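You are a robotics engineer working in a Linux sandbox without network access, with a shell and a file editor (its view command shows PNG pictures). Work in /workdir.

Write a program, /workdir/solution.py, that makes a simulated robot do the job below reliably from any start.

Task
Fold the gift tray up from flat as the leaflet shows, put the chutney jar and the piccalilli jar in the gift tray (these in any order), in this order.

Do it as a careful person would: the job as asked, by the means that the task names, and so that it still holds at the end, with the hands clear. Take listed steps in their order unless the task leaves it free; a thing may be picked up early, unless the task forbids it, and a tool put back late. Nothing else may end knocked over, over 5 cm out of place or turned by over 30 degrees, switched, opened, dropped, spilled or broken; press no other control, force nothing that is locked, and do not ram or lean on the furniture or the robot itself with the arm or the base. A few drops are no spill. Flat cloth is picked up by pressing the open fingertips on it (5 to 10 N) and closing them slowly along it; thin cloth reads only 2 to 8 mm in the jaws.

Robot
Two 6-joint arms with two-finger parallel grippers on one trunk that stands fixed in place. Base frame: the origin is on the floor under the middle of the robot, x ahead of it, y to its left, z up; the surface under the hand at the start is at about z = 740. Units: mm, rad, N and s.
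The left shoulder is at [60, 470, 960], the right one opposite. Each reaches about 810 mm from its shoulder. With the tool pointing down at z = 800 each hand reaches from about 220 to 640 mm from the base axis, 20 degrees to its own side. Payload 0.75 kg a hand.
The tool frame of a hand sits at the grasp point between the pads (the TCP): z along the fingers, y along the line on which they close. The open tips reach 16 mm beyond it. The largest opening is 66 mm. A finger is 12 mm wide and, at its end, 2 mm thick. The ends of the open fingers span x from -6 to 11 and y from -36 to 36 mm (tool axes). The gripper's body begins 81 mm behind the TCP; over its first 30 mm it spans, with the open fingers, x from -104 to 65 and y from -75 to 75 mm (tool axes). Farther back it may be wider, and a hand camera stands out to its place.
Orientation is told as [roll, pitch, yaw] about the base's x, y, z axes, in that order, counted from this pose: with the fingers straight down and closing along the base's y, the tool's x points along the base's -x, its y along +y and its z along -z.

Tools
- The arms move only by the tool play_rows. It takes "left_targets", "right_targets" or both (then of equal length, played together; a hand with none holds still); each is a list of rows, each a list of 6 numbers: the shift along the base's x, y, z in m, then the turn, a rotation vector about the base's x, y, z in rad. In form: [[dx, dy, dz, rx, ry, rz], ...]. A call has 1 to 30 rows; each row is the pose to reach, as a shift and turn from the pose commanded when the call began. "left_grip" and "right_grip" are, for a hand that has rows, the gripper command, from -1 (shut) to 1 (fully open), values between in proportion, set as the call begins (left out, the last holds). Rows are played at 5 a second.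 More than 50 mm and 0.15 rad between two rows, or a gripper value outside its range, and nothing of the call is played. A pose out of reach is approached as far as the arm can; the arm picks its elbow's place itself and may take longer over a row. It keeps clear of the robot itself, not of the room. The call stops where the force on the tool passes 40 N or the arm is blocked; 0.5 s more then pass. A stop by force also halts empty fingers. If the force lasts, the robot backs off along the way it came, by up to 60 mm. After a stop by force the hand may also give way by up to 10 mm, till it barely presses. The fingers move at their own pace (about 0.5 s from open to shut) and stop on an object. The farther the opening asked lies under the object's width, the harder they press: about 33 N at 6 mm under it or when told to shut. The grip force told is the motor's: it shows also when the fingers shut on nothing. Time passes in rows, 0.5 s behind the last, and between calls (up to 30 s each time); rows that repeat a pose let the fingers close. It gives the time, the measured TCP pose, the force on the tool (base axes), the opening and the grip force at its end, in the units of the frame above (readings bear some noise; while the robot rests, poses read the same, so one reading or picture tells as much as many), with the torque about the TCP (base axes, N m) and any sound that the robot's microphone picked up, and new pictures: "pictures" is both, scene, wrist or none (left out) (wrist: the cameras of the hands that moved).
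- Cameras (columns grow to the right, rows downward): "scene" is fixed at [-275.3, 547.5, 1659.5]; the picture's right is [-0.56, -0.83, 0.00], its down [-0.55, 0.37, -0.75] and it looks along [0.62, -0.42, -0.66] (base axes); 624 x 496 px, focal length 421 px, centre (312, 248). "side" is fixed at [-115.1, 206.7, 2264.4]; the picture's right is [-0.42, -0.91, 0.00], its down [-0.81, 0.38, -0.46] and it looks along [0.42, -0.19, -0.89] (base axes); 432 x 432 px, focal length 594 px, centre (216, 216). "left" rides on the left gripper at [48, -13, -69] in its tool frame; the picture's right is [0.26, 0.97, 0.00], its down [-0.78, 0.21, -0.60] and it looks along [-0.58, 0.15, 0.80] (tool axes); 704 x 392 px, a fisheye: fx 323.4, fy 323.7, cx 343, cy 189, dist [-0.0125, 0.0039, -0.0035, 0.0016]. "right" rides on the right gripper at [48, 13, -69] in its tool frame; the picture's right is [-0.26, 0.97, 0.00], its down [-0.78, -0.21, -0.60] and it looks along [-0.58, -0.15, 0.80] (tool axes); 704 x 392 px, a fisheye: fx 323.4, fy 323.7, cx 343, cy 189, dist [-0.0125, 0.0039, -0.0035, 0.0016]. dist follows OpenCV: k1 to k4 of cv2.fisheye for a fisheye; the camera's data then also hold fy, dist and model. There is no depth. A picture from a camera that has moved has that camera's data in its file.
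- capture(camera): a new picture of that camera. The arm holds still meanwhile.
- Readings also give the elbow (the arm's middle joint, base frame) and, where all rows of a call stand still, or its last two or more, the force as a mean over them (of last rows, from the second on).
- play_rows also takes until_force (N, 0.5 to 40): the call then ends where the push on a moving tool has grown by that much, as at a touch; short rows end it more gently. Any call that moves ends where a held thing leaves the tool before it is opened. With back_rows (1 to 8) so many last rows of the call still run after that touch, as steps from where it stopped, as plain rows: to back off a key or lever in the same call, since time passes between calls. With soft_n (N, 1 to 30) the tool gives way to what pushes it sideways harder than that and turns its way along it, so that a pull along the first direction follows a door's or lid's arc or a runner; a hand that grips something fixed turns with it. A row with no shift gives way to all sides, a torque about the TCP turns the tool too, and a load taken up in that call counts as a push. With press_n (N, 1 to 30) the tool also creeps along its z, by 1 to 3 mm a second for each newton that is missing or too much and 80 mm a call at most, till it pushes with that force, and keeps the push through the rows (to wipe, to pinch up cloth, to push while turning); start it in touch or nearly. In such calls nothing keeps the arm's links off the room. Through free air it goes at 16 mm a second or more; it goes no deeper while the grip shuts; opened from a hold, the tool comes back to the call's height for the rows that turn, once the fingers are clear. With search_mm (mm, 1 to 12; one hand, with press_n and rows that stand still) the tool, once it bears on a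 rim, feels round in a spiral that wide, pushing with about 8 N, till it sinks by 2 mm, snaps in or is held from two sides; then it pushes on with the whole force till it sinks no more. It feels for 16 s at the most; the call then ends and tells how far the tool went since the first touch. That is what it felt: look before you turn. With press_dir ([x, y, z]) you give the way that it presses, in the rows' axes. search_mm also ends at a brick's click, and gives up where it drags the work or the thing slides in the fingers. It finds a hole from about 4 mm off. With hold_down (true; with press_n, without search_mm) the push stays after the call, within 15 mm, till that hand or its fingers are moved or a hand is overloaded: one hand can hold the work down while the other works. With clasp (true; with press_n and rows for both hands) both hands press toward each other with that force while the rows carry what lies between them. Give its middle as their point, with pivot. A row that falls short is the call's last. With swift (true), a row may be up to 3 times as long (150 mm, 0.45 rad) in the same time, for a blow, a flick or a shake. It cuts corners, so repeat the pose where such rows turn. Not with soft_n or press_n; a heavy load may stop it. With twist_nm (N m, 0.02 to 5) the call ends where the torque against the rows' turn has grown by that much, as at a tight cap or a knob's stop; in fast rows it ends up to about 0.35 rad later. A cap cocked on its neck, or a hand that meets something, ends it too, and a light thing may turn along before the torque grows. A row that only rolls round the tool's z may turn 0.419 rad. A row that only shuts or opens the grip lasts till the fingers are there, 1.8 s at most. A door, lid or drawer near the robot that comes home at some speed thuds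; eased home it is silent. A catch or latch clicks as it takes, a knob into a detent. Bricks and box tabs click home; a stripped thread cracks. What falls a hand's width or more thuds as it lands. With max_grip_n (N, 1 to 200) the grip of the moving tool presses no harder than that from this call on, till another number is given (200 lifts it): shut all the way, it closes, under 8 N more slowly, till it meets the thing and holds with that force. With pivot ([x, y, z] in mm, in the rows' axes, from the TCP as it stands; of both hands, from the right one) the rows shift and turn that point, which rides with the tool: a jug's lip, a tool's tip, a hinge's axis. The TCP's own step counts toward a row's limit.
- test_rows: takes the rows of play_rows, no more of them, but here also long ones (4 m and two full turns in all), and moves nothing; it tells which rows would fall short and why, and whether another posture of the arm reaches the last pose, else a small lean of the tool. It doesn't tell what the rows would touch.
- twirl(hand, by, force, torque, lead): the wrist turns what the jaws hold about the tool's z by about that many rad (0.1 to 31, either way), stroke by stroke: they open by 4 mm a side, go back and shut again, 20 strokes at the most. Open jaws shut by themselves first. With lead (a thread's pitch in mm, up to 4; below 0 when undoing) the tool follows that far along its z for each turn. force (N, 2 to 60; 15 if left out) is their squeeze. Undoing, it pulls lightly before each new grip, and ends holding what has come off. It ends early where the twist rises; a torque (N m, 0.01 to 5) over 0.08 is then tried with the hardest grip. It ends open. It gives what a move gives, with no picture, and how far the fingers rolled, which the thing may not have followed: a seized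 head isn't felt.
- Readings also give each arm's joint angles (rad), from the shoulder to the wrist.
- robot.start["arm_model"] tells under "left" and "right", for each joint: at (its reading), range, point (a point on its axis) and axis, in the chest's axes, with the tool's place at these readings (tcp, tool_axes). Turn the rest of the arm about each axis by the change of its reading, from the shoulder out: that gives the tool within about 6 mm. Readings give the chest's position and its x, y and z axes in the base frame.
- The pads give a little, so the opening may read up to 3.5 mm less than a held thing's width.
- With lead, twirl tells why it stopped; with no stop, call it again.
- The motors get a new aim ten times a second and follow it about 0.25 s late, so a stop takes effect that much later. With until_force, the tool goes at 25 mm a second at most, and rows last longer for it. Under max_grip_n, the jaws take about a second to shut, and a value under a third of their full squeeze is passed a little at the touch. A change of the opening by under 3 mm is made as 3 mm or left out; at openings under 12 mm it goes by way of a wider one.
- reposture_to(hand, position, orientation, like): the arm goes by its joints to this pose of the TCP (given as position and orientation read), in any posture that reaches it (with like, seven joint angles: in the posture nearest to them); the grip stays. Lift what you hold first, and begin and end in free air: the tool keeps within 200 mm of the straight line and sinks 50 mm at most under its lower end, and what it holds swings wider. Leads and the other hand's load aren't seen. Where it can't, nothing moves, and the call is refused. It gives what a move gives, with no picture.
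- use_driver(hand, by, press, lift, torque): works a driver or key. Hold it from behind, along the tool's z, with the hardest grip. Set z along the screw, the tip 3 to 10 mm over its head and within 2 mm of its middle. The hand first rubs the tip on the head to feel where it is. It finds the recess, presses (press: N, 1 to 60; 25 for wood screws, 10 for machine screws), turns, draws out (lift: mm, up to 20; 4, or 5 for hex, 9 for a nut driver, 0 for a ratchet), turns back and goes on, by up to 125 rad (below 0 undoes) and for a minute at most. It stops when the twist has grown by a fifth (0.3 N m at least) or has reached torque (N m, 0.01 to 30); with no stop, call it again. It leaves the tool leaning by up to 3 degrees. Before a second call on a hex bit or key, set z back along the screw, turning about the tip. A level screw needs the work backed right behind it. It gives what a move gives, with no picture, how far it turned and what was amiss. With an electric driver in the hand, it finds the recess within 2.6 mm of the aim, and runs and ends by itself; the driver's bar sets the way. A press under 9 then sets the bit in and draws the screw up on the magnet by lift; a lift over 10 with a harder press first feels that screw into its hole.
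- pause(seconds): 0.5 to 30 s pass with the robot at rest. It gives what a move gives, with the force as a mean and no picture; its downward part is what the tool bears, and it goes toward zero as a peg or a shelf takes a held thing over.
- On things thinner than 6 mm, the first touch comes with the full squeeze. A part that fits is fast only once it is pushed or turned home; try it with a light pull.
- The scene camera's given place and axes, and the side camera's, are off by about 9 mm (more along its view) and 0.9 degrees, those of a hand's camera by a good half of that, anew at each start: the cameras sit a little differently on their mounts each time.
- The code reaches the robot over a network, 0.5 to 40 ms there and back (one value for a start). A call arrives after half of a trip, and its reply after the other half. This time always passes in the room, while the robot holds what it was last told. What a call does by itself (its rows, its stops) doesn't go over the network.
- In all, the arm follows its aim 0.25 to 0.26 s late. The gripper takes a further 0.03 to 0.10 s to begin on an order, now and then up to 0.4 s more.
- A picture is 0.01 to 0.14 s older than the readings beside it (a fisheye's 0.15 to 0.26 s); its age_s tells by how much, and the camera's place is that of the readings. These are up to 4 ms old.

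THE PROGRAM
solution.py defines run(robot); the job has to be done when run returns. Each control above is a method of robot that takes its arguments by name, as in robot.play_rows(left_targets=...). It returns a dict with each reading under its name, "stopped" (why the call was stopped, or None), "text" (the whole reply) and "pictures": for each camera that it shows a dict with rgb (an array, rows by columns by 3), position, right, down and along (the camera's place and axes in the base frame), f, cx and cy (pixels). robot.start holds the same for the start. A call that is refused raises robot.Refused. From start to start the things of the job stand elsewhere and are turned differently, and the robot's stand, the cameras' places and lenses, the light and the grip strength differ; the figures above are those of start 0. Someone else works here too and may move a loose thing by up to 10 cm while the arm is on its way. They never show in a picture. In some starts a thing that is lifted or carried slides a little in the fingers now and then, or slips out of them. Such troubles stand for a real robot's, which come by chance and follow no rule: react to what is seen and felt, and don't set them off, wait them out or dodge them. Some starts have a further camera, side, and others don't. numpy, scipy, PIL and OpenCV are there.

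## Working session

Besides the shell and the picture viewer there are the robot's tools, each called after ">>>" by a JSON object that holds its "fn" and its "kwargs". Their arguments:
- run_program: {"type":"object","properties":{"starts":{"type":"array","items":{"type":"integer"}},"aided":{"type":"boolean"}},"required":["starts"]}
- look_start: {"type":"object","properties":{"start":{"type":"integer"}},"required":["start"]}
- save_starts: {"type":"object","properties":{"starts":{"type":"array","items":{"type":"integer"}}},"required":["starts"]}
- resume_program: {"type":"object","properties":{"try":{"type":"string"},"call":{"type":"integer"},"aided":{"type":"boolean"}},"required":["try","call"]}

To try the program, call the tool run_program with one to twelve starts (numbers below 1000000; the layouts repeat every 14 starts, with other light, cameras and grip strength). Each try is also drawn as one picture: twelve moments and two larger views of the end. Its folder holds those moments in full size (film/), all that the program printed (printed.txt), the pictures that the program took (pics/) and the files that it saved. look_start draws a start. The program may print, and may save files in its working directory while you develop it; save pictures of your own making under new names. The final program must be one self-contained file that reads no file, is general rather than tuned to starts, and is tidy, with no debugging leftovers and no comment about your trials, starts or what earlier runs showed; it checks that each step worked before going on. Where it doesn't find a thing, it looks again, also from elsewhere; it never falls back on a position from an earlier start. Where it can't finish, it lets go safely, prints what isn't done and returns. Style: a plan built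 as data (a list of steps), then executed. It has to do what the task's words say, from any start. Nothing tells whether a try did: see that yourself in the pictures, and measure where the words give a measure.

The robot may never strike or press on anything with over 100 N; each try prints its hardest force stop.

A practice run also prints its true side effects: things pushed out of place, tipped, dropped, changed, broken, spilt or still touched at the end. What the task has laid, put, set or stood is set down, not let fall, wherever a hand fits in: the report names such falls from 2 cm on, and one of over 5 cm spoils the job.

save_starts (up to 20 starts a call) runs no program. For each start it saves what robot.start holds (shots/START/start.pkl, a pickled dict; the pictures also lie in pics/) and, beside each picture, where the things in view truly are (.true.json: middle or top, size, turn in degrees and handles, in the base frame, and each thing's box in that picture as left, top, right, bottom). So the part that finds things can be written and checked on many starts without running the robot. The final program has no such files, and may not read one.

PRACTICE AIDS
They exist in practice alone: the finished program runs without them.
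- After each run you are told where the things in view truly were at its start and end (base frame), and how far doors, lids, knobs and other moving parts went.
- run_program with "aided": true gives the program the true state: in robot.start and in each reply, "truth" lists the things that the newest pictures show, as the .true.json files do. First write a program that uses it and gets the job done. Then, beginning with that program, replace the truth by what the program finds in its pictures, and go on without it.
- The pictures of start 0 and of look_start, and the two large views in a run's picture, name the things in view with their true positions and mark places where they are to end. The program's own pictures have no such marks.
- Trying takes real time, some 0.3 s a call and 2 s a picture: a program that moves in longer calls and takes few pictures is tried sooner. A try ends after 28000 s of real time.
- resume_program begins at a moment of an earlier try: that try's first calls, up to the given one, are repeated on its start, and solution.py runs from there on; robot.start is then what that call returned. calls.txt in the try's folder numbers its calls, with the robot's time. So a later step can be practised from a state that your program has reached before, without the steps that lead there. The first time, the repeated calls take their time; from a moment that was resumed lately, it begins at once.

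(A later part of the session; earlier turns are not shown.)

```bash
cd /workdir; ls runs/025_start9 runs/025_start9/film | head -60; ls start0/pics; cat runs/025_start9/out.txt | tail -60; cat src/lab.py
```

```text
runs/025_start9:
calls.txt
film
film.png
log.pkl
out.txt
pics
printed.txt
solution.py

runs/025_start9/film:
00_223s.png
01_241s.png
02_253s.png
03_268s.png
04_286s.png
05_302s.png
06_315s.png
07_319s.png
08_344s.png
09_358s.png
10_363s.png
11_372s.png
000_left.json
000_left.png
000_right.json
000_right.png
000_scene.json
000_scene.png
000_side.json
000_side.png
   T 156 swept [385.7   4. ] 90 z741 tilt0 e--=81 e-+=78 e+-=154 e++=-8 F-=15 F+=14 W-=78 W+=78
   T 159 ear free [384.7   3. ] 90 z741 tilt0 e--=81 e-+=78 e+-=79 e++=-8 F-=15 F+=14 W-=78 W+=78
   holder [-28.1 -36.9   2. ]
   T 162 propped [384.7   3. ] 90 z741 tilt0 e--=81 e-+=78 e+-=79 e++=-8 F-=15 F+=14 W-=78 W+=78
   163 ear l out [ 48.9 -39.7  22.4] in [ 48.9 -39.7  22.4] w 0.0 g 20 F [-2. -2. -1.] 
   T 164 swept [384.7   3. ] 90 z741 tilt0 e--=81 e-+=78 e+-=79 e++=160 F-=15 F+=14 W-=78 W+=78
   T 167 ear free [383.7  -0. ] 90 z741 tilt0 e--=81 e-+=78 e+-=79 e++=82 F-=15 F+=14 W-=78 W+=78
   T 170  [383.7  -0. ] 90 z741 tilt0 e--=81 e-+=78 e+-=79 e++=82 F-=15 F+=14 W-=78 W+=78
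     fit left 94 0.86 [ 2.   1.8  0.9  0.1 -0.1 -0.8]
## ears call 170 t=286
   T 174 held [383.7   1. ] 90 z741 tilt0 e--=81 e-+=78 e+-=79 e++=82 F-=15 F+=14 W-=78 W+=78
     fit right 61 0.77 [ 0.3 -0.5  0.2  0.  -0.1 -0.3]
   holder [-17.3  -1.5   1.7] [ 4. -7. 19.]
   176 low r out [209.   -1.9   5.6] in [159.5  -1.   49.5] w 66.1 g 0 F [ 2. -4.  4.] 
   177 end up r out [89.3  4.2 51.7] in [40.8  6.4 95.7] w 65.5 g 0 F [12. -9. 17.] 
   T 178 end up [383.7   2. ] 90 z741 tilt0 e--=153 e-+=153 e+-=79 e++=82 E-=60 F-=31 F+=14 T-=84 W-=87 W+=87
   T 180 end free [383.7   3. ] 90 z741 tilt0 e--=84 e-+=83 e+-=79 e++=82 E-=20 F-=45 F+=14 T-=41 W-=83 W+=81
     fit right 44 0.54 [-1.8 -0.8  0.3 -0.1 -0.1 -0.2]
## raised right call 180 t=302
   T 183 roll 1 [383.7   3. ] 90 z741 tilt0 e--=84 e-+=83 e+-=79 e++=82 E-=53 F-=50 F+=14 T-=46 W-=83 W+=81
   184 roll r out [87.9  0.1 31.1] in [51.   1.3 55.3] w 44.1 g 0 F [ 2.  0. -4.] 
   T 185 roll 2 [383.7   3. ] 90 z741 tilt0 e--=89 e-+=89 e+-=79 e++=82 E-=88 F-=49 F+=14 T-=47 W-=82 W+=81
   T 188 holder off [382.5  27. ] 91 z741 tilt0 e--=84 e-+=84 e+-=79 e++=82 E-=62 F-=56 F+=14 T-=53 W-=82 W+=81
   T 190 roll 3 [381.5  23. ] 91 z741 tilt0 e--=89 e-+=133 e+-=79 e++=82 E-=86 F-=68 F+=14 T-=43 W-=82 W+=92
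   191 close r out [70.6  1.3 44.1] in [34.7  1.  45.8] w 36.0 g 7 F [-8.  2. 23.] 
   T 192 w 34 [381.5  20. ] 91 z741 tilt0 e--=89 e-+=133 e+-=79 e++=82 E-=88 F-=86 F+=14 T-=25 W-=82 W+=92
   193 close r out [67.8  1.4 43.9] in [36.3  1.2 45.9] w 31.5 g 28 F [-7.  2. 32.] 
   T 194 w 22 [382.5  20. ] 91 z741 tilt0 e--=96 e-+=131 e+-=79 e++=82 E-=91 F-=128 F+=14 T-=-18 W-=82 W+=92
   195 close r out [71.   1.4 43.9] in [39.9  1.  45.7] w 31.1 g 26 F [-11.   5.  19.] 
   T 196 w 10 [381.6  18. ] 91 z741 tilt0 e--=93 e-+=129 e+-=79 e++=82 E-=91 F-=129 F+=14 T-=-19 W-=82 W+=92
   197 pinch r out [72.8  1.5 43.8] in [44.5  1.2 45.3] w 28.3 g 29 F [-5.  0. 22.] 
   T 198 pinched [381.6  17. ] 91 z741 tilt0 e--=89 e-+=118 e+-=79 e++=82 E-=89 F-=133 F+=14 T-=-19 W-=82 W+=92
   T 202 rolled [382.6   8. ] 90 z741 tilt0 e--=84 e-+=85 e+-=79 e++=82 E-=50 F-=78 F+=14 T-=5 W-=82 W+=88
     fit right 107 0.79 [-1.4  0.   0.9 -0.2 -0.2 -0. ]
## rolled right call 202 t=331
   T 206 held [383.6   9. ] 90 z741 tilt0 e--=84 e-+=84 e+-=79 e++=82 E-=44 F-=87 F+=14 T-=8 W-=82 W+=87
     fit left 73 0.91 [-0.1 -1.3  1.9 -0.2  0.1 -0.1]
   holder [-17.2  -1.9   1.8] [ 3.  6. 20.]
   208 low l out [207.2  -2.1   6.5] in [158.2  -1.1  50.3] w 65.8 g 0 F [1. 4. 2.] 
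   209 end up l out [90.  -0.1 43.3] in [40.9  1.1 87.1] w 65.8 g 0 F [4. 3. 2.] 
   T 210 end up [383.6   8. ] 90 z741 tilt0 e--=84 e-+=83 e+-=89 e++=89 E-=44 E+=86 F-=87 F+=15 T-=8 W-=80 W+=84
   T 212 end free [383.6   8. ] 90 z741 tilt0 e--=84 e-+=83 e+-=79 e++=83 E-=44 E+=41 F-=87 F+=15 T-=8 W-=80 W+=84
     fit left 44 0.46 [-1.2 -2.   1.2 -0.2  0.2 -0.8]
## raised left call 212 t=347
   T 215 roll 1 [383.6   8. ] 90 z741 tilt0 e--=84 e-+=83 e+-=90 e++=90 E-=44 E+=90 F-=87 F+=20 T-=8 T+=6 W-=79 W+=83
   216 roll l out [86.3 -0.4 33.7] in [49.9  0.7 58.1] w 43.8 g 0 F [ 1. -1. -2.] 
   T 217 roll 2 [383.6   8. ] 90 z741 tilt0 e--=84 e-+=83 e+-=146 e++=147 E-=44 E+=116 F-=87 F+=28 T-=8 T+=10 W-=69 W+=70
   T 220 holder off [385.7   4. ] 92 z741 tilt0 e--=84 e-+=82 e+-=140 e++=141 E-=39 E+=117 F-=66 F+=23 T-=-3 T+=6 W-=64 W+=64
   T 222 roll 3 [383.6   6. ] 91 z741 tilt0 e--=84 e-+=82 e+-=166 e++=166 E-=39 E+=128 F-=66 F+=32 T-=-3 T+=62 W-=65 W+=65
   223 close l out [86.5 -2.1 24.6] in [51.9 -1.9 24.7] w 34.6 g 5 F [1. 2. 8.] 
   T 224 w 34 [380.5  25. ] 91 z741 tilt0 e--=83 e-+=82 e+-=164 e++=164 E-=40 E+=129 F-=66 F+=28 T-=-3 T+=68 W-=58 W+=58
   225 close l out [84.4 -0.7 27.4] in [57.1 -0.6 27.9] w 27.3 g 26 F [-0.  1. 21.] 
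   T 226 w 22 [380.5  25. ] 91 z741 tilt0 e--=83 e-+=82 e+-=165 e++=165 E-=40 E+=128 F-=66 F+=7 T-=-3 T+=88 W-=57 W+=57
   227 close l out [84.4 -0.7 28.7] in [65.2 -0.6 29. ] w 19.2 g 25 F [-2. -0. 13.] 
   T 228 w 10 [380.5  25. ] 91 z741 tilt0 e--=83 e-+=82 e+-=169 e++=169 E-=40 E+=127 F-=66 F+=-74 T-=-3 T+=170 W-=60 W+=60
   229 pinch l out [84.6 -0.7 28.8] in [65.4 -0.6 29.1] w 19.2 g 25 F [-3. -0. 13.] 
   T 230 pinched [380.5  25. ] 91 z741 tilt0 e--=83 e-+=82 e+-=169 e++=169 E-=40 E+=127 F-=66 F+=-74 T-=-3 T+=170 W-=60 W+=60
   T 234 rolled [379.7   3. ] 89 z741 tilt0 e--=83 e-+=82 e+-=101 e++=101 E-=40 E+=75 F-=66 F+=-28 T-=-3 T+=94 W-=70 W+=70
     fit left 117 0.83 [ 1.1  0.9  0.2 -0.  -0.  -0.4]
## rolled left call 234 t=372

# ---- development harness (not part of the final program) ----
import pickle, base64, traceback, time as _time
np.set_printoptions(precision=1, suppress=True, linewidth=220)
Rx, Ry, Rz = about_x, about_y, about_z
LOG, MARKS, OUT = [], [], []
def say(*a): OUT.append(' '.join(str(x) for x in a))
class Spy:
    def __init__(s, robot, n): s.robot, s.n, s.start, s.Refused, s.job, s.T = robot, n, robot.start, robot.Refused, None, {}
    def __getattr__(s, name):
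        f = getattr(s.robot, name)
        def call(**kw):
            r = f(**kw); s.n += 1
            if r.get('truth'): s.T = {t['name'].replace('gift tray ', ''): t for t in r['truth']}
            keep = {k: v for k, v in r.items() if k != 'pictures'}
            keep['pictures'] = {c: {**p, 'rgb': cv2.imencode('.png', np.asarray(p['rgb']))[1]} for c, p in (r.get('pictures') or {}).items()}
            LOG.append(dict(n=s.n, name=name, kw=kw, r=keep, state=snapshot(s.job), line=len(OUT)))
            return r
        return call
def snapshot(job):
    return pickle.dumps(({k: v for k, v in job.__dict__.items() if k not in ('rig', 'sightings')}, {h: a.__dict__ for h, a in job.rig.arms.items()},
                         {k: v for k, v in job.rig.reply.items() if k not in ('pictures', 'truth', 'arm_model')}))
def mark(job, tag):
    MARKS.append((tag, job.rig.robot.n, snapshot(job))); say('##', tag, 'call', job.rig.robot.n, 't=%.0f' % job.rig.reply['time'])
def begin(robot):
    R = globals().get('RESUME')
    spy = Spy(robot, R[1] if R else 0); job = Job(spy); spy.job = job
    if R:
        a, b, c = pickle.loads(base64.b64decode(R[2])); job.__dict__.update(a); job.rig.reply = c
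        for h in HANDS: job.rig.arms[h].__dict__.update(b[h])
    return job
SHORT = {'front wall': 'W-', 'back wall': 'W+', 'left front ear': 'e--', 'left back ear': 'e-+', 'right front ear': 'e+-', 'right back ear': 'e++',
         'left outer wall': 'E-', 'right outer wall': 'E+', 'left wall top': 'T-', 'right wall top': 'T+', 'left inner wall': 'F-', 'right inner wall': 'F+'}
def truth(job, tag='', cam=None):
    spy = job.rig.robot
    if cam: spy.capture(camera=cam)
    T = spy.T; g = T.get('gift tray', {})
    say('   T', spy.n, tag, g.get('centre'), g.get('yaw'), g.get('tilt'), ' '.join('%s=%.0f' % (k, T[n]['now']) for n, k in SHORT.items() if n in T and abs(T[n]['now']) > .5))
    return {k: T[n]['now'] for n, k in SHORT.items() if n in T}
def tell(job, tag, hand, frame=None, side=0):
    rig = job.rig; F = inverse(job.card if frame is None else frame); t = vec(-3, side * rig.opening(hand) / 2, -16)
    say('  ', rig.robot.n, tag, hand[0], 'tip', carry(F @ rig.now(hand), t), 'aim', carry(F @ rig.aim(hand), t), 'F', F[:3, :3] @ rig.reply[hand + '_contact_force'], 'w', rig.opening(hand),
        rig.reply['stopped'] or '', ' '.join(l for l in rig.reply['text'].split('\n') if 'sound' in l or 'click' in l or 'hear' in l))
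def run(robot):
    job = begin(robot)
    try: experiment(job)
    except Exception: say(traceback.format_exc()); print(traceback.format_exc().strip().split(chr(10))[-1])
    finally:
        pickle.dump((LOG, MARKS), open('log.pkl', 'wb')); open('out.txt', 'w').write('\n'.join(OUT) + '\n')
def true_state(job):
    """truth in the job's frame: (card pose, angles)"""
    T = job.rig.robot.T; g = T['gift tray']; P = on_table(g['centre'][0], g['centre'][1], g['yaw'])
    if not hasattr(job, 'flip'):
        job.flip = 1 if abs(wrap(heading(job.card) - g['yaw'])) < 90 else -1
        job.bridge = job.card @ inverse(P @ pose((0, 0, 0), Rz(90 - 90 * job.flip)))
    sg = {'+': job.flip, '-': -job.flip}; kinds = {'W': 'wall', 'e': 'ear', 'E': 'end', 'T': 'top', 'F': 'flap'}
    angles = {(kinds[k[0]], *[sg[c] for c in k[1:]]): T[n]['now'] for n, k in SHORT.items() if n in T}
    return job.bridge @ P @ pose((0, 0, 0), Rz(90 - 90 * job.flip)), angles
def brief(angles):
    return ' '.join('%s%s=%.0f' % ({'wall': 'W', 'ear': 'e', 'end': 'E', 'top': 'T', 'flap': 'F'}[n[0]], ''.join('+' if v > 0 else '-' for v in n[1:]), a) for n, a in sorted(angles.items()) if abs(a) > 1.5)
def peek(job, tag=''):
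    spy = job.rig.robot; spy.capture(camera='scene'); P, A = true_state(job)
    say('   T', spy.n, tag, P[:2, 3], '%.0f' % heading(P), 'z%.0f tilt%.0f' % (spy.T['gift tray']['centre'][2], spy.T['gift tray']['tilt']), brief(A)); return P, A
def sync(job, hand=None, tag=''):
    P, A = peek(job, tag); job.card = P; job.angles.update(A)
    if hand:
        f = job.look(hand, shift=3); say('     fit', hand, f.count, '%.2f' % f.share, unnudge(inverse(P) @ f.card) * (1, 1, 1, 57, 57, 57))
def hand_gap(A, wa, B, wb):
    best = 1e9
    for (P, w, Q, v) in ((A, wa, B, wb), (B, wb, A, wa)):
        p = carry(inverse(Q), gripper_points(P, w))[:, None]
        best = min(best, np.linalg.norm(np.maximum(np.maximum(BODY_BOXES[:, 0] - p, p - BODY_BOXES[:, 1]), 0), axis=-1).min())
    return min(best, np.linalg.norm(gripper_points(A, wa)[-56:, None] - gripper_points(B, wb)[None, -56:], axis=-1).min())
_move = Rig.move
def _checked(self, paths, *a, **kw):
    n = max(map(len, paths.values())); w = {h: (kw.get('grip') or {}).get(h, self.opening(h)) for h in HANDS}
    at = lambda h, i: paths[h][min(i, len(paths[h]) - 1)] if h in paths else self.aim(h)
    g = min(hand_gap(at('left', i), w['left'], at('right', i), w['right']) for i in range(n))
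    if g < 12: say('  !! hands %.0f mm apart in call' % g, self.robot.n + 1)
    stop = _move(self, paths, *a, **kw)
    if stop: say('  !! stop', self.robot.n, stop)
    return stop
Rig.move = _checked
```

```bash
cd /workdir; cat src/a_math.py src/d_rig.py src/e_job.py src/c_kin.py
```

```text
import cv2
import numpy as np
from scipy.ndimage import map_coordinates
from scipy.optimize import least_squares
from scipy.spatial.transform import Rotation

# ----------------------------------------------------------------------------
# Poses. Lengths are in mm. A pose is a 4 x 4 matrix. The "hand frame" sits at
# the TCP: y is the line on which the jaws close, z points back along the
# fingers, and it equals the base axes when the orientation reads [0, 0, 0].
# ----------------------------------------------------------------------------

HANDS = ("left", "right")
SIDE = {"left": 1, "right": -1}
OTHER = {"left": "right", "right": "left"}
TABLE = 740.0


def vec(*numbers):
    return np.array(numbers, float)


def unit(v):
    return v / (np.linalg.norm(v, axis=-1, keepdims=True) + 1e-12)


def turn(rotvec):
    return cv2.Rodrigues(np.array(rotvec, float))[0]


def rotvec(matrix):
    return Rotation.from_matrix(matrix).as_rotvec()


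def about_x(degrees):
    return turn([np.radians(degrees), 0, 0])


def about_y(degrees):
    return turn([0, np.radians(degrees), 0])


def about_z(degrees):
    return turn([0, 0, np.radians(degrees)])


def pose(position=(0, 0, 0), rotation=np.eye(3)):
    matrix = np.eye(4)
    matrix[:3, :3] = rotation
    matrix[:3, 3] = position
    return matrix


def inverse(matrix):
    return pose(-matrix[:3, :3].T @ matrix[:3, 3], matrix[:3, :3].T)


def carry(matrix, points):
    return np.asarray(points, float) @ matrix[:3, :3].T + matrix[:3, 3]


def nudge(six):
    return pose(six[:3], turn(six[3:6]))


def unnudge(matrix):
    return np.concatenate([matrix[:3, 3], rotvec(matrix[:3, :3])])


def shifted(matrix, *shift):
    return pose(matrix[:3, 3] + shift, matrix[:3, :3])


def heading(matrix):
    return np.degrees(np.arctan2(matrix[1, 0], matrix[0, 0]))


def wrap(degrees, period=360.0):
    return (degrees + period / 2) % period - period / 2


def read_pose(reply, hand):
    rotation = Rotation.from_euler("xyz", reply[hand + "_orientation"]).as_matrix()
    return pose(reply[hand + "_position"], rotation)



# ----------------------------------------------------------------------------
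# Moving and looking. Poses given to the rig are true ones: it makes up for the
# offsets of the joint readings, the joints' friction and the arm's droop.
# ----------------------------------------------------------------------------

OPEN = 66.0
JOINT_SLACK = vec(2.7, 11.5, 7, 2, 3, 0) / 1000  # how far each joint trails its aim


class Trouble(Exception):
    """Something did not go as planned."""


class Arm:
    def __init__(self, hand, reply):
        self.hand = hand
        self.offsets = np.zeros(6)  # true joint angles less the readings
        self.droop = vec(-4, 0, -2.5)  # outward, sideways, up
        self.mount = None
        self.restart(reply)
        if np.linalg.norm(rotvec(self.command[:3, :3])) < 0.06:  # it has sagged from a level command
            self.command = pose(self.command[:3, 3])

    def restart(self, reply):
        """After a stop the robot's command is the pose that it reads."""
        self.command = read_pose(reply, self.hand)
        self.joints, self.lag = joints_for(self.hand, self.command), np.zeros(6)

    def aim(self):
        return chain(self.hand, self.joints + self.offsets)[0]

    def true_pose(self, reply):
        return chain(self.hand, joints_for(self.hand, read_pose(reply, self.hand)) + self.offsets)[0]

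    def lead(self, target):
        """The next command, such that the hand comes to the target."""
        joints = joints_for(self.hand, target) - self.offsets
        self.lag = np.clip(self.lag + 5 * (joints - self.joints), -JOINT_SLACK, JOINT_SLACK)
        self.joints = joints
        plain, points, axes = chain(self.hand, joints)
        extra = self.lag @ np.cross(axes, plain[:3, 3] - points) - turn([0, 0, joints[0]]) @ self.droop
        return shifted(plain, *extra)

    def learn_droop(self, reply):
        miss = read_pose(reply, self.hand)[:3, 3] - chain(self.hand, self.joints)[0][:3, 3]
        self.droop = self.droop + 0.7 * np.clip(turn([0, 0, -self.joints[0]]) @ miss, -6, 6)


def row_count(start, end, pace):
    angle = np.linalg.norm(rotvec(end[:3, :3] @ start[:3, :3].T))
    return int(np.ceil(max(np.linalg.norm(end[:3, 3] - start[:3, 3]) / pace, angle / 0.13, 1e-3)))


def straight(start, end, count):
    spin = rotvec(end[:3, :3] @ start[:3, :3].T)
    return [pose(start[:3, 3] + (end[:3, 3] - start[:3, 3]) * share, turn(spin * share) @ start[:3, :3])
            for share in np.arange(1, count + 1) / count]


def swing(hand, start, end):
    """Poses from start to end on which the joints turn evenly and the hand's height does too."""
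    first, last = joints_for(hand, start), joints_for(hand, end)
    count = int(np.ceil(np.abs(last - first).max() / 0.04)) + 1
    fine = []
    for share in np.arange(1, count + 1) / count:
        here = chain(hand, first + (last - first) * share)[0]
        fine.append(pose(start[:3, 3] + (end[:3, 3] - start[:3, 3]) * share, here[:3, :3]))
    kept = [start]
    for here, following in zip(fine, fine[1:]):
        if row_count(kept[-1], following, 28) > 1:
            kept.append(here)
    return kept[1:] + [end]


class Rig:
    def __init__(self, robot):
        self.robot, self.reply = robot, robot.start
        self.arms = {hand: Arm(hand, self.reply) for hand in HANDS}

    def now(self, hand):
        return self.arms[hand].true_pose(self.reply)

    def aim(self, hand):
        return self.arms[hand].aim()

    def opening(self, hand):
        return self.reply[hand + "_gripper_width"]

    def move(self, paths, pace=28, rest=1, grip=None, **options):
        """Plays {hand: [poses]} together, pose by pose, at `pace` mm a row.

        grip is {hand: opening in mm}. Returns why the move stopped, or None.
        """
        rows = {hand: [self.aim(hand)] for hand in paths}
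        for index in range(max(map(len, paths.values()))):
            goals = {hand: path[min(index, len(path) - 1)] for hand, path in paths.items()}
            count = max(row_count(rows[hand][-1], goals[hand], pace) for hand in paths)
            for hand in paths:
                rows[hand] += straight(rows[hand][-1], goals[hand], count)
        for hand in paths:
            rows[hand] = rows[hand][1:] + rows[hand][-1:] * rest
            if min(reach_margin(hand, row) for row in rows[hand]) < 0:
                raise Trouble(f"the {hand} hand cannot reach there")
        total, pictures = len(rows[hand]), options.pop("pictures", None)
        for first in range(0, total, 30):
            call = dict(options, **({"pictures": pictures} if pictures and first + 30 >= total else {}))
            for hand in paths:
                arm, begin = self.arms[hand], self.arms[hand].command
                commands = [arm.lead(row) for row in rows[hand][first:first + 30]]
                call[hand + "_targets"] = [[*((row[:3, 3] - begin[:3, 3]) / 1000).tolist(),
                                            *rotvec(row[:3, :3] @ begin[:3, :3].T).tolist()] for row in commands]
                arm.command = commands[-1]
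                if grip and hand in grip:
                    call[hand + "_grip"] = 2 * grip[hand] / OPEN - 1
            self.reply = self.robot.play_rows(**call)
            stop = self.reply["stopped"] or ("out of reach" if "out of reach" in self.reply["text"] else None)
            if stop:
                for arm in self.arms.values():
                    arm.restart(self.reply)
                return stop
        return None

    def travel(self, goals, **options):
        """Takes hands through free air to {hand: pose or [poses]}."""
        paths = {}
        for hand, goal in goals.items():
            stations = [self.aim(hand)] + (goal if isinstance(goal, list) else [goal])
            paths[hand] = [row for leg in zip(stations, stations[1:]) for row in swing(hand, *leg)]
        stop = self.move(paths, **options)
        if stop:
            raise Trouble(f"a move through free air was stopped: {stop}")
        for hand in goals:
            self.arms[hand].learn_droop(self.reply)

    def grip(self, hand, opening, **options):
        self.move({hand: [self.aim(hand)]}, grip={hand: opening}, **options)
        return self.opening(hand)

    def wait(self, seconds):
        self.reply = self.robot.pause(seconds=seconds)

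    def view(self, hand):
        """A picture of that hand's camera, placed where it truly is, with the fingers masked."""
        arm = self.arms[hand]
        pictures = self.reply.get("pictures") or {}
        view = View(pictures.get(hand) or self.robot.capture(camera=hand)["pictures"][hand])
        given = inverse(read_pose(self.reply, hand)) @ view.pose
        if arm.mount is None:
            arm.mount = calibrate_mount(view, given, self.opening(hand))
        view.mount = given if arm.mount is None else arm.mount
        view.pose = self.now(hand) @ view.mount
        for side in (1, -1):
            for part in (FINGER_BLADE, FINGER_HEEL):
                view.cover(carry(inverse(view.mount), on_finger(part, side, self.opening(hand))), 3)
        return view


def solve_offsets(sightings, card):
    """The joint offsets of both arms, and the card's pose, from sightings of the still card.

    A sighting is (hand, joint readings, the card in the hand frame, its covariance).
    """
    spread = np.tile(np.radians([1.2, 1.2, 1.5, 3.5, 3.5, 3.5]), 2)
    roughness = np.diag(np.concatenate([[0.7] * 3, np.radians([0.3] * 3)]) ** 2)

    def misses(values):
        offsets = dict(zip(HANDS, (values[:12] * spread).reshape(2, 6)))
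        place, result = on_table(*values[12:]), [values[:12]]
        for hand, joints, seen, covariance in sightings:
            here = chain(hand, joints + offsets[hand])[0]
            miss = unnudge(inverse(here @ seen) @ place)
            result.append(np.linalg.solve(np.linalg.cholesky(covariance + roughness), miss))
            result.append((here[:3, 3] - chain(hand, joints)[0][:3, 3]) / 12)
        return np.concatenate(result)

    first = np.concatenate([np.zeros(12), card[:2, 3], [heading(card)]])
    values = least_squares(misses, least_squares(misses, first).x, loss="soft_l1", f_scale=2).x
    return dict(zip(HANDS, (values[:12] * spread).reshape(2, 6))), on_table(*values[12:])


# ----------------------------------------------------------------------------
# The job's state, and looking
# ----------------------------------------------------------------------------


def fingertip_at(point, rotation, side=0, opening=0.0):
    """The hand pose that has one fingertip (side 1 or -1), or the middle of both, at a point."""
    return pose(np.asarray(point, float) - rotation @ vec(-3, side * opening / 2, -16), rotation)


def overview(hand, y=0.0):
    return pose((400, y + 200 * SIDE[hand], 950), about_z(-50 * SIDE[hand]))


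class Job:
    def __init__(self, robot):
        self.rig = Rig(robot)
        self.card = None
        self.angles = dict(FLAT)

    def survey(self):
        """Finds the flat blank and, from several looks at it, the arms' joint offsets."""
        rig = self.rig
        rig.travel({hand: overview(hand) for hand in HANDS}, grip=dict.fromkeys(HANDS, OPEN), pictures="wrist")
        card, match = search_blank([rig.view(hand) for hand in HANDS])
        if match < 0.45:
            raise Trouble("the flat tray is not in sight")
        x, y = np.clip(card[:2, 3], (380, -50), (420, 50))
        sightings = []
        for stance in (None, (-10, 130, 850, -60, 15, 0), (0, 110, 835, -85, 40, 0), (-40, 115, 835, -90, 45, 90)):
            if stance:
                dx, dy, z, yaw, tilt, roll = stance
                rig.travel({hand: pose((x + dx, y + dy * s, z), about_z(yaw * s) @ about_y(-tilt) @ about_z(roll * s))
                            for hand, s in SIDE.items()}, pictures="wrist")
            for hand in HANDS:
                fit = Fit(rig.view(hand), card, FLAT, {}, vec(25, 25, 15, 4, 4, 6), (40, 25, 15, 8, 5, 3, 2))
                if fit.count >= 50 and fit.share > 0.7:
                    sightings.append((hand, joints_for(hand, read_pose(rig.reply, hand)),
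                                      inverse(rig.now(hand)) @ fit.card, fit.covariance))
            offsets, card = solve_offsets(sightings, card)
            for hand in HANDS:
                rig.arms[hand].offsets = offsets[hand]
        self.card = card
        self.sightings = sightings

    def look(self, hand, free=(), shift=6.0):
        """Matches the card to that hand's picture; keeps its place and the free creases' angles."""
        fit = Fit(self.rig.view(hand), self.card, self.angles, dict(free), vec(shift, shift, 1, 0.4, 0.4, shift / 2),
                  (30, 18, 10, 5, 3, 2) if shift > 3 else (12, 6, 3, 2))
        if fit.count >= 25 and fit.share > 0.6:
            self.card, self.angles = laid_flat(fit.card), fit.angles
        return fit


# ----------------------------------------------------------------------------
# The arms' geometry. Six joints: waist, shoulder, elbow, roll, pitch, roll.
# ----------------------------------------------------------------------------

UPPER_ARM, FOREARM, WRIST = vec(59.55, 0, 300), 300.0, 199.7
TOOL_FLIP = np.diag([-1.0, 1.0, -1.0])
JOINT_AXES = np.array([(0, 0, 1), (0, 1, 0), (0, 1, 0)] * 2, float)
JOINT_AXES[5] = (0, 0, 1)


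def shoulder(hand):
    return vec(60, 470 * SIDE[hand], 960)


def joints_for(hand, target):
    """The joint angles that put the hand frame there."""
    tool = target[:3, :3] @ TOOL_FLIP
    wrist = target[:3, 3] - WRIST * tool[:, 2] - shoulder(hand)
    upper, crook = np.linalg.norm(UPPER_ARM), np.arctan2(UPPER_ARM[0], UPPER_ARM[2])
    bend = np.arccos(np.clip((wrist @ wrist - upper ** 2 - FOREARM ** 2) / (2 * upper * FOREARM), -1, 1))
    waist = np.arctan2(wrist[1], wrist[0])
    lean = (np.arctan2(np.hypot(wrist[0], wrist[1]), wrist[2])
            - np.arctan2(FOREARM * np.sin(bend), upper + FOREARM * np.cos(bend)))
    rest = (turn([0, 0, waist]) @ turn([0, lean + bend, 0])).T @ tool
    return vec(waist, lean - crook, bend + crook, np.arctan2(rest[1, 2], rest[0, 2]),
               np.arccos(np.clip(rest[2, 2], -1, 1)), np.arctan2(rest[2, 1], -rest[2, 0]))


def chain(hand, joints):
    """The hand frame at these joint angles, and a point and the axis of each joint."""
    links = (vec(0, 0, 0), UPPER_ARM, vec(0, 0, FOREARM), vec(0, 0, 0), vec(0, 0, WRIST), vec(0, 0, 0))
    point, rotation, points, axes = shoulder(hand), np.eye(3), [], []
    for angle, axis, link in zip(joints, JOINT_AXES, links):
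        points.append(point)
        axes.append(rotation @ axis)
        rotation = rotation @ turn(axis * angle)
        point = point + rotation @ link
    return pose(point, rotation @ TOOL_FLIP), np.array(points), np.array(axes)


def joint_torques(hand, joints, point, force):
    """What a force (N) at a point asks of each joint (N m)."""
    _, points, axes = chain(hand, joints)
    return (np.cross(point - points, force) * axes).sum(1) / 1000


def reach_margin(hand, target):
    """How far the pose is from the arm's limits, in mm (a degree counts as 4 mm)."""
    wrist = target[:3, 3] + WRIST * target[:3, 2] - shoulder(hand)
    joints = joints_for(hand, target)
    angles = min(1.2 - joints[1], 3.0 - abs(joints[3]), joints[4] - 0.12, 2.15 - joints[4], 3.0 - abs(joints[5]))
    return min(594 - np.linalg.norm(wrist), 4 * np.degrees(angles))


# The gripper as boxes in the hand frame: rail, motor, camera bracket, hand camera.
BODY_BOXES = np.array([((-22, -76, 75), (22, 76, 100)), ((-36, -36, 100), (36, 36, 230)),
                       ((30, -23, 88), (106, 23, 135)), ((-66, -23, 60), (-22, 23, 92))], float)
BODY_POINTS = np.concatenate([
    np.stack(np.meshgrid(*[np.linspace(a, b, int((b - a) / 22) + 2) for a, b in zip(*box)]), -1).reshape(-1, 3)
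    for box in BODY_BOXES])
FINGER_POINTS = np.array([(x, y, z) for z, xs, ys in ((-16, (-8, 2), (0, 2)), (0, (-11, 8), (2, 9)),
                                                      (16, (-15, 13), (3, 16)), (32, (-19, 19), (5, 23)),
                                                      (50, (-31, 0, 27), (5, 28)), (70, (-22, 0, 22), (5, 28)))
                          for x in xs for y in ys], float)


def gripper_points(where, opening):
    return carry(where, np.concatenate([BODY_POINTS] + [on_finger(FINGER_POINTS, side, opening) for side in (1, -1)]))
```

```bash
cd /workdir; cat src/b_vision.py; cat tools/ld.py tools/st.py tools/mk.sh tools/dry.py
```

```text
# ----------------------------------------------------------------------------
# Pictures
# ----------------------------------------------------------------------------


class View:
    """A picture with its lens, and its pose as the robot gives it."""

    def __init__(self, picture):
        self.rgb = np.asarray(picture["rgb"]).astype(np.float32)
        self.red = self.rgb[..., 0]
        self.pale = (self.rgb[..., 1] + 1) / (self.red + 2)  # low on the red card
        self.focal = vec(picture["f"], picture.get("fy", picture["f"]))
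        self.centre = vec(picture["cx"], picture["cy"])
        self.dist = picture["dist"] if picture.get("model") == "fisheye" else None
        axes = np.array([picture[k] for k in ("right", "down", "along")], float).T
        self.pose = pose(picture["position"], Rotation.from_matrix(axes).as_matrix())
        self.usable = np.ones(self.red.shape, np.uint8)

    def _bent(self, angle):
        k, a = self.dist, angle * angle
        return angle * (1 + a * (k[0] + a * (k[1] + a * (k[2] + a * k[3]))))

    def project(self, points):
        """Pixels of points given in the camera's axes."""
        if self.dist is None:
            depth = np.maximum(points[..., 2:], 1.0)
            return self.centre + self.focal * points[..., :2] / depth
        radius = np.hypot(points[..., 0], points[..., 1]) + 1e-9
        angle = np.minimum(np.arctan2(radius, points[..., 2]), 1.5)
        return self.centre + self.focal * points[..., :2] * (self._bent(angle) / radius)[..., None]

    def rays(self, pixels):
        """Unit directions, in the camera's axes, of pixels."""
        flat = (np.asarray(pixels, float) - self.centre) / self.focal
        if self.dist is None:
            return unit(np.concatenate([flat, np.ones_like(flat[..., :1])], -1))
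        radius = np.linalg.norm(flat, axis=-1, keepdims=True) + 1e-9
        angle = radius.copy()
        for _ in range(4):
            angle += radius - self._bent(angle)
        return np.concatenate([flat / radius * np.sin(angle), np.cos(angle)], -1)

    @staticmethod
    def sample(image, pixels, order=1):
        return map_coordinates(image, [pixels[..., 1], pixels[..., 0]], order=order, cval=0)

    def cover(self, points, margin):
        """Marks the convex body with these corners (camera's axes) as hiding the scene."""
        steps = np.linspace(0, 1, 5)[:, None, None, None]
        dense = (points[:, None] * steps + points[None] * (1 - steps)).reshape(-1, 3)
        dense = dense[dense[:, 2] > 5]
        if len(dense) > 2:
            hull = cv2.convexHull(np.clip(self.project(dense), -3000, 3000).astype(np.int32))
            cv2.fillConvexPoly(self.usable, hull, 0)
            cv2.polylines(self.usable, [hull], True, 0, 2 * margin)


def find_steps(view, image, pixels, normals, reach, accept):
    """Looks along each normal for the best step up in `image`.

    accept(inner, outer) gets the pixels on both sides of each candidate.
    Returns the places of the steps, and which of them were found.
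    """
    offsets = np.arange(-reach - 3, reach + 3.01, 0.5)
    line = pixels[:, None] + normals[:, None] * offsets[None, :, None]
    values = view.sample(image, line)
    rise = values[:, 8:-4] - values[:, 4:-8]
    rise = rise * accept(line[:, 2:-10], line[:, 10:-2])
    best = np.argmax(rise * (1 - 0.4 * np.abs(offsets[6:-6]) / reach), axis=1)
    rows = np.arange(len(pixels))
    window = values[rows[:, None], best[:, None] + np.arange(3, 10)]
    slope = np.maximum(np.diff(window, axis=1), 0) ** 2 + 1e-12
    place = offsets[best + 6] + slope @ np.linspace(-1.25, 1.25, 6) / slope.sum(1)
    return pixels + normals * place[:, None], rise[rows, best] > 0


def fit_edges(predict, values, prior, spread, found, normals, scale):
    """Robust least squares: moves the predicted pixels onto the found edges."""
    values = values.copy()
    for _ in range(4):
        here = predict(values)
        miss = ((here - found) * normals).sum(1)
        slopes = np.stack([((predict(values + 1e-3 * step) - here) * normals).sum(1) * 1e3
                           for step in np.diag(spread)], 1)
        weight = 1 / (1 + (miss / scale) ** 2) / (2 * scale) ** 2
        normal = slopes.T @ (slopes * weight[:, None]) + np.eye(len(values))
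        values -= spread * np.linalg.solve(normal, slopes.T @ (miss * weight) + (values - prior) / spread)
    miss = ((predict(values) - found) * normals).sum(1)
    return values, miss, np.linalg.inv(normal) * np.outer(spread, spread)


# ----------------------------------------------------------------------------
# The gripper, in the hand frame. A finger's y counts from its pad outward.
# ----------------------------------------------------------------------------

TIP_NEAR, TIP_FAR = vec(-7.9, 0, -16), vec(1.8, 0, -16)
FINGER_EDGES = [(vec(-7.9, 1.95, -16), vec(-17.6, 22.4, 31.7), 12),
                (TIP_NEAR, TIP_FAR, 6),
                (TIP_FAR, vec(19, 4.7, 31.7), 12)]
FINGER_BLADE = np.array([TIP_NEAR, TIP_FAR, (-7.9, 2, -16), (1.8, 2, -16),
                         (-19, 5, 38), (-19, 25, 38), (27, 7, 55), (27, 28, 55)], float)
FINGER_HEEL = np.array([(x, y, z) for y in (5.5, 28)
                        for x, z in ((-19, 34), (-29, 42), (-31, 50), (-26, 58), (27, 58))], float)


def on_finger(points, side, opening):
    return (points + vec(0, opening / 2, 0)) * vec(1, side, 1)


def calibrate_mount(view, mount, opening):
    """The pose of a hand camera in the hand frame, from its view of the open fingers."""
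    points, along, inside = [], [], []
    for side in (1, -1):
        for start, end, count in FINGER_EDGES:
            for share in np.linspace(0.15, 0.8, count):
                points.append(on_finger(start + share * (end - start), side, opening))
                along.append(unit(end - start) * vec(1, side, 1))
                inside.append(on_finger(vec(-1, 5, 5), side, opening))
    points, along, inside = np.array(points), np.array(along), np.array(inside)

    def seen(values, what):
        return view.project(carry(inverse(mount @ nudge(values)), what))

    def dark_to_bright(inner, outer):
        low, high = view.sample(view.red, inner), view.sample(view.red, outer)
        return (low < 110) & (high > low + 45)

    values, spread = np.zeros(6), vec(7, 7, 7, 0.006, 0.006, 0.006)
    for reach in (45, 30, 16, 8, 4, 3):
        pixels = seen(values, points)
        normals = unit(seen(values, points + along) - pixels)[:, ::-1] * vec(1, -1)
        normals *= np.sign(((pixels - seen(values, inside)) * normals).sum(1))[:, None]
        found, good = find_steps(view, view.red, pixels, normals, reach, dark_to_bright)
        if good.sum() < 30:
            return None
        values, miss, _ = fit_edges(lambda v: seen(v, points[good]), values, np.zeros(6), spread,
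                                    found[good], normals[good], max(0.3, reach / 6))
    return mount @ nudge(values) if (np.abs(miss) < 0.7).sum() >= 50 else None


# ----------------------------------------------------------------------------
# The card. Its frame: origin on the table under the middle of the floor, x
# along the long walls, z up. A panel is named by its kind and by the signs of
# the end (x) and the side (y) where it lies.
# ----------------------------------------------------------------------------

CARD = 2.0
WALL_HINGE, WALL_EDGE, EAR_HINGE = 56.0, 108.0, 83.4
END_HINGE, TOP_HINGE, FLAP_HINGE, FLAP_EDGE = 85.7, 137.8, 142.5, 193.1


def build_panels():
    """name: (parent, point on the crease, its axis, outline when flat)."""
    def across(*half):
        return list(half) + [(x, -y) for x, y in reversed(half)]

    panels = {"floor": (None, None, None, np.array(across((-END_HINGE, WALL_HINGE), (END_HINGE, WALL_HINGE))))}
    for s in (1, -1):
        wall = [(-EAR_HINGE, WALL_HINGE), (-EAR_HINGE, WALL_EDGE), (EAR_HINGE, WALL_EDGE), (EAR_HINGE, WALL_HINGE)]
        panels["wall", s] = ("floor", vec(0, s * WALL_HINGE, 1), vec(s, 0, 0), np.array(wall) * (1, s))
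    for e in (1, -1):
        axis = vec(0, -e, 0)
        ear = [(EAR_HINGE, 58.7), (EAR_HINGE, 106.5), (110.4, 104.8), (135.3, 90.7), (135.3, 62), (132, 58.7)]
        for s in (1, -1):
            panels["ear", e, s] = (("wall", s), vec(e * EAR_HINGE, 0, 1), axis, np.array(ear) * (e, s))
        parent = "floor"
        for kind, near, far in (("end", (END_HINGE, 57.1), (TOP_HINGE, 57.1)),
                                ("top", (TOP_HINGE, 53.9), (FLAP_HINGE, 53.7)),
                                ("flap", (FLAP_HINGE, 53.7), (FLAP_EDGE, 50.9))):
            panels[kind, e] = (parent, vec(e * near[0], 0, 1), axis, np.array(across(near, far)) * (e, 1))
            parent = (kind, e)
    return panels


PANELS = build_panels()
NAMES = list(PANELS)
CREASES = NAMES[1:]
FLAT = dict.fromkeys(CREASES, 0.0)
SLOTS = [np.array([(79.7, 18.3), (79.7, 41.4), (82.9, 41.4), (82.9, 18.3)]) * (e, s)
         for e in (1, -1) for s in (1, -1)]


def outline_sides(outline):
    """Start, end and outward normal of each side of a convex outline."""
    ends = np.roll(outline, -1, 0)
    normals = unit(ends - outline)[:, ::-1] * (1, -1)
    return outline, ends, normals * np.sign(((outline - outline.mean(0)) * normals).sum(1))[:, None]


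def build_edge_points():
    """Points along all edges: panel, place when flat, outward normal, whether on a slot."""
    rows = []
    shapes = [(i, PANELS[name][3], 1) for i, name in enumerate(NAMES)] + [(0, slot, -1) for slot in SLOTS]
    for index, outline, sign in shapes:
        for start, end, normal in zip(*outline_sides(outline)):
            count = int(np.linalg.norm(end - start) / 5.5)
            for share in (np.arange(count) + 1) / (count + 1):
                x, y = start + share * (end - start)
                if not (abs(x) > FLAP_EDGE - 0.1 and 17 < abs(y) < 43):  # not on the tabs
                    rows.append((index, x, y, 1, *(sign * normal), 0, sign < 0))
    rows = np.array(rows, float)
    return rows[:, 0].astype(int), rows[:, 1:4], rows[:, 4:7], rows[:, 7] > 0


EDGE_PANEL, EDGE_POINT, EDGE_NORMAL, EDGE_IN_SLOT = build_edge_points()
PANEL_SIDES = [outline_sides(PANELS[name][3]) for name in NAMES]


def panel_poses(angles):
    """Where each panel goes from its flat place, for crease angles in degrees."""
    poses = {"floor": np.eye(4)}
    for name in CREASES:
        parent, point, axis, _ = PANELS[name]
        rotation = turn(axis * np.radians(angles[name]))
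        poses[name] = poses[parent] @ pose(point - rotation @ point, rotation)
    return poses


def ray_hits(poses, rays):
    """Distance along each ray (from the origin) to each panel; inf where it misses."""
    depths = np.full((len(rays), len(NAMES)), np.inf)
    for index, (starts, _, normals) in enumerate(PANEL_SIDES):
        back = inverse(poses[index])
        origin, way = back[:3, 3], rays @ back[:3, :3].T
        depth = (1 - origin[2]) / (way[:, 2] + 1e-12)
        spot = origin[:2] + way[:, :2] * depth[:, None]
        inside = (spot @ normals.T < (starts * normals).sum(1) + 0.01).all(1) & (depth > 0)
        depths[inside, index] = depth[inside]
    return depths


class Fit:
    """The card as matched to one picture: its pose and crease angles, and how well they match."""

    def __init__(self, view, card, angles, free, place_spread, reaches):
        """free: {crease: spread in degrees}; place_spread: 3 in mm, 3 in degrees (card axes)."""
        self.view, self.first, self.given, self.free = view, card, dict(angles), list(free)
        prior = np.concatenate([np.zeros(6), [angles[name] for name in free]])
        spread = np.concatenate([place_spread[:3], np.radians(place_spread[3:]), list(free.values())])
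        values, covariance = prior.copy(), np.diag(spread ** 2)
        self.count, self.share = 0, 0.0
        for reach in reaches:
            panels, points, pixels, normals = self._outline(values, reach)
            found, good = find_steps(view, view.pale, pixels, normals, reach, self._card_to_ground)
            if good.sum() < 12:
                self.count, self.share = 0, 0.0
                break
            values, miss, covariance = fit_edges(
                lambda v: view.project(self._placed(self._poses(v), panels[good], points[good])),
                values, prior, spread, found[good], normals[good], max(0.4, reach / 5))
            self.count = int((np.abs(miss) < 1.2).sum())
            self.share = self.count / len(pixels)
            self.shown = pixels, found[good][np.abs(miss) < 1.2]
        self.card, self.angles = self._state(values)
        self.covariance = covariance[:6, :6]
        self.place_doubt = float(np.sqrt(np.trace(covariance[:3, :3])))
        self.doubt = dict(zip(self.free, np.sqrt(np.diag(covariance)[6:])))

    def _state(self, values):
        return self.first @ nudge(values), {**self.given, **dict(zip(self.free, values[6:]))}

    def _poses(self, values):
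        card, angles = self._state(values)
        return inverse(self.view.pose) @ card @ np.array(list(panel_poses(angles).values()))

    @staticmethod
    def _placed(poses, panels, points):
        return np.einsum("nij,nj->ni", poses[panels, :3, :3], points) + poses[panels, :3, 3]

    def _card_to_ground(self, inner, outer):
        view = self.view
        return ((view.sample(view.pale, inner) < 0.46) & (view.sample(view.pale, outer) > 0.55)
                & (view.sample(view.red, inner) > 45) & (view.sample(view.red, outer) > 75)
                & (view.sample(view.usable, outer, 0) > 0))

    def _outline(self, values, reach):
        """The edge points that should show against the ground, with their pixels and normals."""
        view, poses, panels = self.view, self._poses(values), EDGE_PANEL
        middle = self._placed(poses, panels, EDGE_POINT)
        facing = -np.sign((poses[panels, :3, 2] * middle).sum(1))
        points = EDGE_POINT + facing[:, None] * vec(0, 0, 0.45 * CARD)
        placed = self._placed(poses, panels, points)
        pixels = view.project(placed)
        along = view.project(self._placed(poses, panels, points + np.cross(EDGE_NORMAL, (0, 0, 1)))) - pixels
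        outward = view.project(self._placed(poses, panels, points + EDGE_NORMAL)) - pixels
        normals = unit(along)[:, ::-1] * (1, -1)
        width = (outward * normals).sum(1)
        normals *= np.sign(width)[:, None]
        beyond = ray_hits(poses, view.rays(view.project(middle) + 2.5 * normals))
        beyond[EDGE_IN_SLOT, 0] = np.inf
        within = ray_hits(poses, view.rays(view.project(middle) - 2.0 * normals))
        keep = np.isinf(beyond).all(1) & np.isfinite(within).any(1) & (placed[:, 2] > 10)
        keep &= ~EDGE_IN_SLOT | ((np.abs(width) > 0.9) & (reach <= 6))
        for shift in (-3, 3):
            probe = pixels + shift * normals
            keep &= (view.sample(view.usable, probe, 0) > 0) & (view.sample(view.red, probe) > 45)
        return panels[keep], points[keep], pixels[keep], normals[keep]



def on_table(x, y, degrees):
    return pose((x, y, TABLE), about_z(degrees))


def laid_flat(card):
    return on_table(card[0, 3], card[1, 3], heading(card))


def search_blank(views):
    """Where the flat blank best matches the red seen on the table: its pose and the match (0 to 1)."""
    cell, corner = 5.0, vec(-100, -600)
    grid = np.stack(np.meshgrid(np.arange(220), np.arange(240)), -1) * cell + corner
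    grid = np.concatenate([grid, np.full_like(grid[..., :1], TABLE)], -1)
    votes = np.zeros(grid.shape[:2], np.float32)
    for view in views:
        placed = carry(inverse(view.pose), grid)
        pixels = view.project(placed)
        known = (view.sample(view.usable, pixels, 0) > 0) & (view.sample(view.red, pixels) > 70)
        known &= placed[..., 2] > 0.3 * np.linalg.norm(placed, axis=-1)
        votes += known * np.where(view.sample(view.pale, pixels) < 0.46, 1, -1)
    votes = np.clip(votes, -1, 1)
    best = (0.0, None)
    for degrees in range(0, 180, 3):
        shape = np.zeros((101, 101), np.uint8)
        for _, _, _, outline in PANELS.values():
            cv2.fillConvexPoly(shape, np.rint(outline @ about_z(degrees)[:2, :2].T / cell + 50).astype(np.int32), 1)
        rim = cv2.dilate(shape, np.ones((17, 17))) - shape
        template = (shape / shape.sum() - rim / rim.sum()).astype(np.float32) / 2
        _, match, _, spot = cv2.minMaxLoc(cv2.matchTemplate(votes, template, cv2.TM_CCORR))
        if match > best[0]:
            best = (match, on_table(*((vec(*spot) + 50) * cell + corner), degrees))
    return best[1], best[0]
import pickle,glob,sys,json,time
for f in sorted(glob.glob('/workdir/src/[a-k]_*.py')): exec(open(f).read())
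np.set_printoptions(precision=1,suppress=True,linewidth=200)
def loadlog(prefix):
    d=glob.glob('/workdir/runs/%s'%prefix); assert len(d)==1,d
    return pickle.load(open(d[0]+'/log.pkl','rb'))[0]
class FakeRobot:
    Refused=Exception
    def __init__(s,r): s.start=r
def jobat(L,n):
    """the job as it stood after call n (arms' calibration from the next entry)"""
    i=[e['n'] for e in L].index(n); e=L[i]; r=dict(e['r'])
    r['pictures']={c:{**p,'rgb':cv2.imdecode(p['rgb'],1)} for c,p in r['pictures'].items()}
    j=i
    while 'left_position' not in L[j]['r']: j-=1
    r={**L[j]['r'],**r}
    a,b,c=pickle.loads(e['state']); job=Job(FakeRobot(r)); job.__dict__.update(a)
    for h in HANDS: job.rig.arms[h].__dict__.update(b[h])
    return job
def wire(view,im,P,pts,col=(0,255,255),sc=1):
    for a,b in pts:
        q=carry(inverse(view.pose)@P,np.array(a)+(np.array(b,float)-a)*np.linspace(0,1,8)[:,None])
        if (q[:,2]>1).all(): cv2.polylines(im,[np.clip(((view.project(q)+.5)*sc-.5)*8,-1e5,1e5).astype(np.int32)],False,col,1,cv2.LINE_AA,3)
def boxedges(lo,hi):
    c=[(x,y,z) for x in(lo[0],hi[0]) for y in(lo[1],hi[1]) for z in(lo[2],hi[2])]
    return [(a,b) for a in c for b in c if a<b and sum(u!=v for u,v in zip(a,b))==1]
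def pic(view,sc=1,gamma=1):
    im=(255*(view.rgb/255)**gamma).astype(np.uint8)
    return cv2.resize(im,None,fx=sc,fy=sc,interpolation=cv2.INTER_CUBIC)
def drawcard(view,card,angles,fit=None,sc=1,im=None):
    im=pic(view,sc) if im is None else im
    for n,P in panel_poses(angles).items():
        o=np.c_[PANELS[n][3],np.ones(len(PANELS[n][3]))]; wire(view,im,card@P,list(zip(o,np.roll(o,-1,0))),sc=sc)
    if fit is not None and hasattr(fit,'shown'):
        for p in fit.shown[1]: cv2.circle(im,tuple(((p+.5)*sc).astype(int)),2,(0,255,0),-1)
    return im
def sheet(ims,cols,f='/workdir/view/a.png'):
    h=max(i.shape[0] for i in ims);w=max(i.shape[1] for i in ims)
    M=np.zeros((h*((len(ims)+cols-1)//cols),w*cols,3),np.uint8)
    for k,i in enumerate(ims): M[(k//cols)*h:(k//cols)*h+i.shape[0],(k%cols)*w:(k%cols)*w+i.shape[1]]=i
    cv2.imwrite(f,M[:,:,::-1])
# usage: st.py RUNDIR_PREFIX TAG  -> exp/state.py
import pickle,sys,glob,base64
d=glob.glob('/workdir/runs/%s*'%sys.argv[1]); assert len(d)==1,d; d=d[0]
L,M=pickle.load(open(d+'/log.pkl','rb')); m=[m for m in M if m[0]==sys.argv[2]][-1]
open('/workdir/exp/state.py','w').write('\nRESUME = %r\n'%((m[0],m[1],base64.b64encode(m[2]).decode()),)); print(d.replace('/workdir/',''),'call',m[1])
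#!/bin/bash
# usage: mk.sh [exp/state.py] exp/eN.py   (development build)
cd /workdir; cat src/[a-k]_*.py src/lab.py "$@" > solution.py; python3 -m py_compile solution.py && echo built
# dry run of solution.py (dev build) on a kinematic fake robot: dry.py x y yaw
import sys,pickle,os
src=open('/workdir/solution.py').read(); os.chdir('/tmp'); exec(src)
class Fake:
    Refused=RuntimeError
    def __init__(s):
        s.t=0; s.P={'left':pose((359,675,1020)),'right':pose((315,-161,1075))}; s.w={'left':66,'right':66}; s.start=s.rep()
    def rep(s):
        r=dict(time=s.t,stopped=None,text='',pictures={})
        for h in HANDS: r.update({h+'_position':list(s.P[h][:3,3]),h+'_orientation':list(Rotation.from_matrix(s.P[h][:3,:3]).as_euler('xyz')),h+'_contact_force':[0,0,0],h+'_ft_torque':[0,0,0],h+'_gripper_width':s.w[h],h+'_grasp_force':0})
        return r
    def play_rows(s,**k):
        for h in HANDS:
            if h+'_targets' in k:
                R=np.array(k[h+'_targets']); assert len(R)<=30; prev=np.zeros(6)
                for r in R:
                    assert np.linalg.norm(r[:3]-prev[:3])<.05 and np.linalg.norm(rotvec(turn(r[3:])@turn(prev[3:]).T))<.15,('row too long',h); prev=r
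                s.P[h]=pose(s.P[h][:3,3]+R[-1,:3]*1000,turn(R[-1,3:])@s.P[h][:3,:3])
                if h+'_grip' in k: s.w[h]=(k[h+'_grip']+1)*33 if not k.get('max_grip_n',200)<100 else 59
        s.t+=len(R)*.2+.5; return s.rep()
    def pause(s,seconds): s.t+=seconds; return s.rep()
    def capture(s,camera): return s.rep()
def _survey(job):
    job.rig.travel({h:overview(h) for h in HANDS}); job.card=on_table(*map(float,sys.argv[1:4]))
    for a in job.rig.arms.values(): a.droop*=0
Job.survey=_survey; Arm.learn_droop=lambda s,r:None
def peek(job,tag=''):
    if tag=='set down': job.card=on_table(380,0,90)
    if tag=='stroke': job.card=on_table(370,0,heading(job.card)+np.clip(wrap(-heading(job.card),180),-48,48))
    return job.card,job.angles
def sync(job,hand=None,tag=''): peek(job,tag)
run(Fake()); print('\n'.join(l for l in OUT if l.startswith(('##','  !!','Trace')) or len(sys.argv)>4))
```

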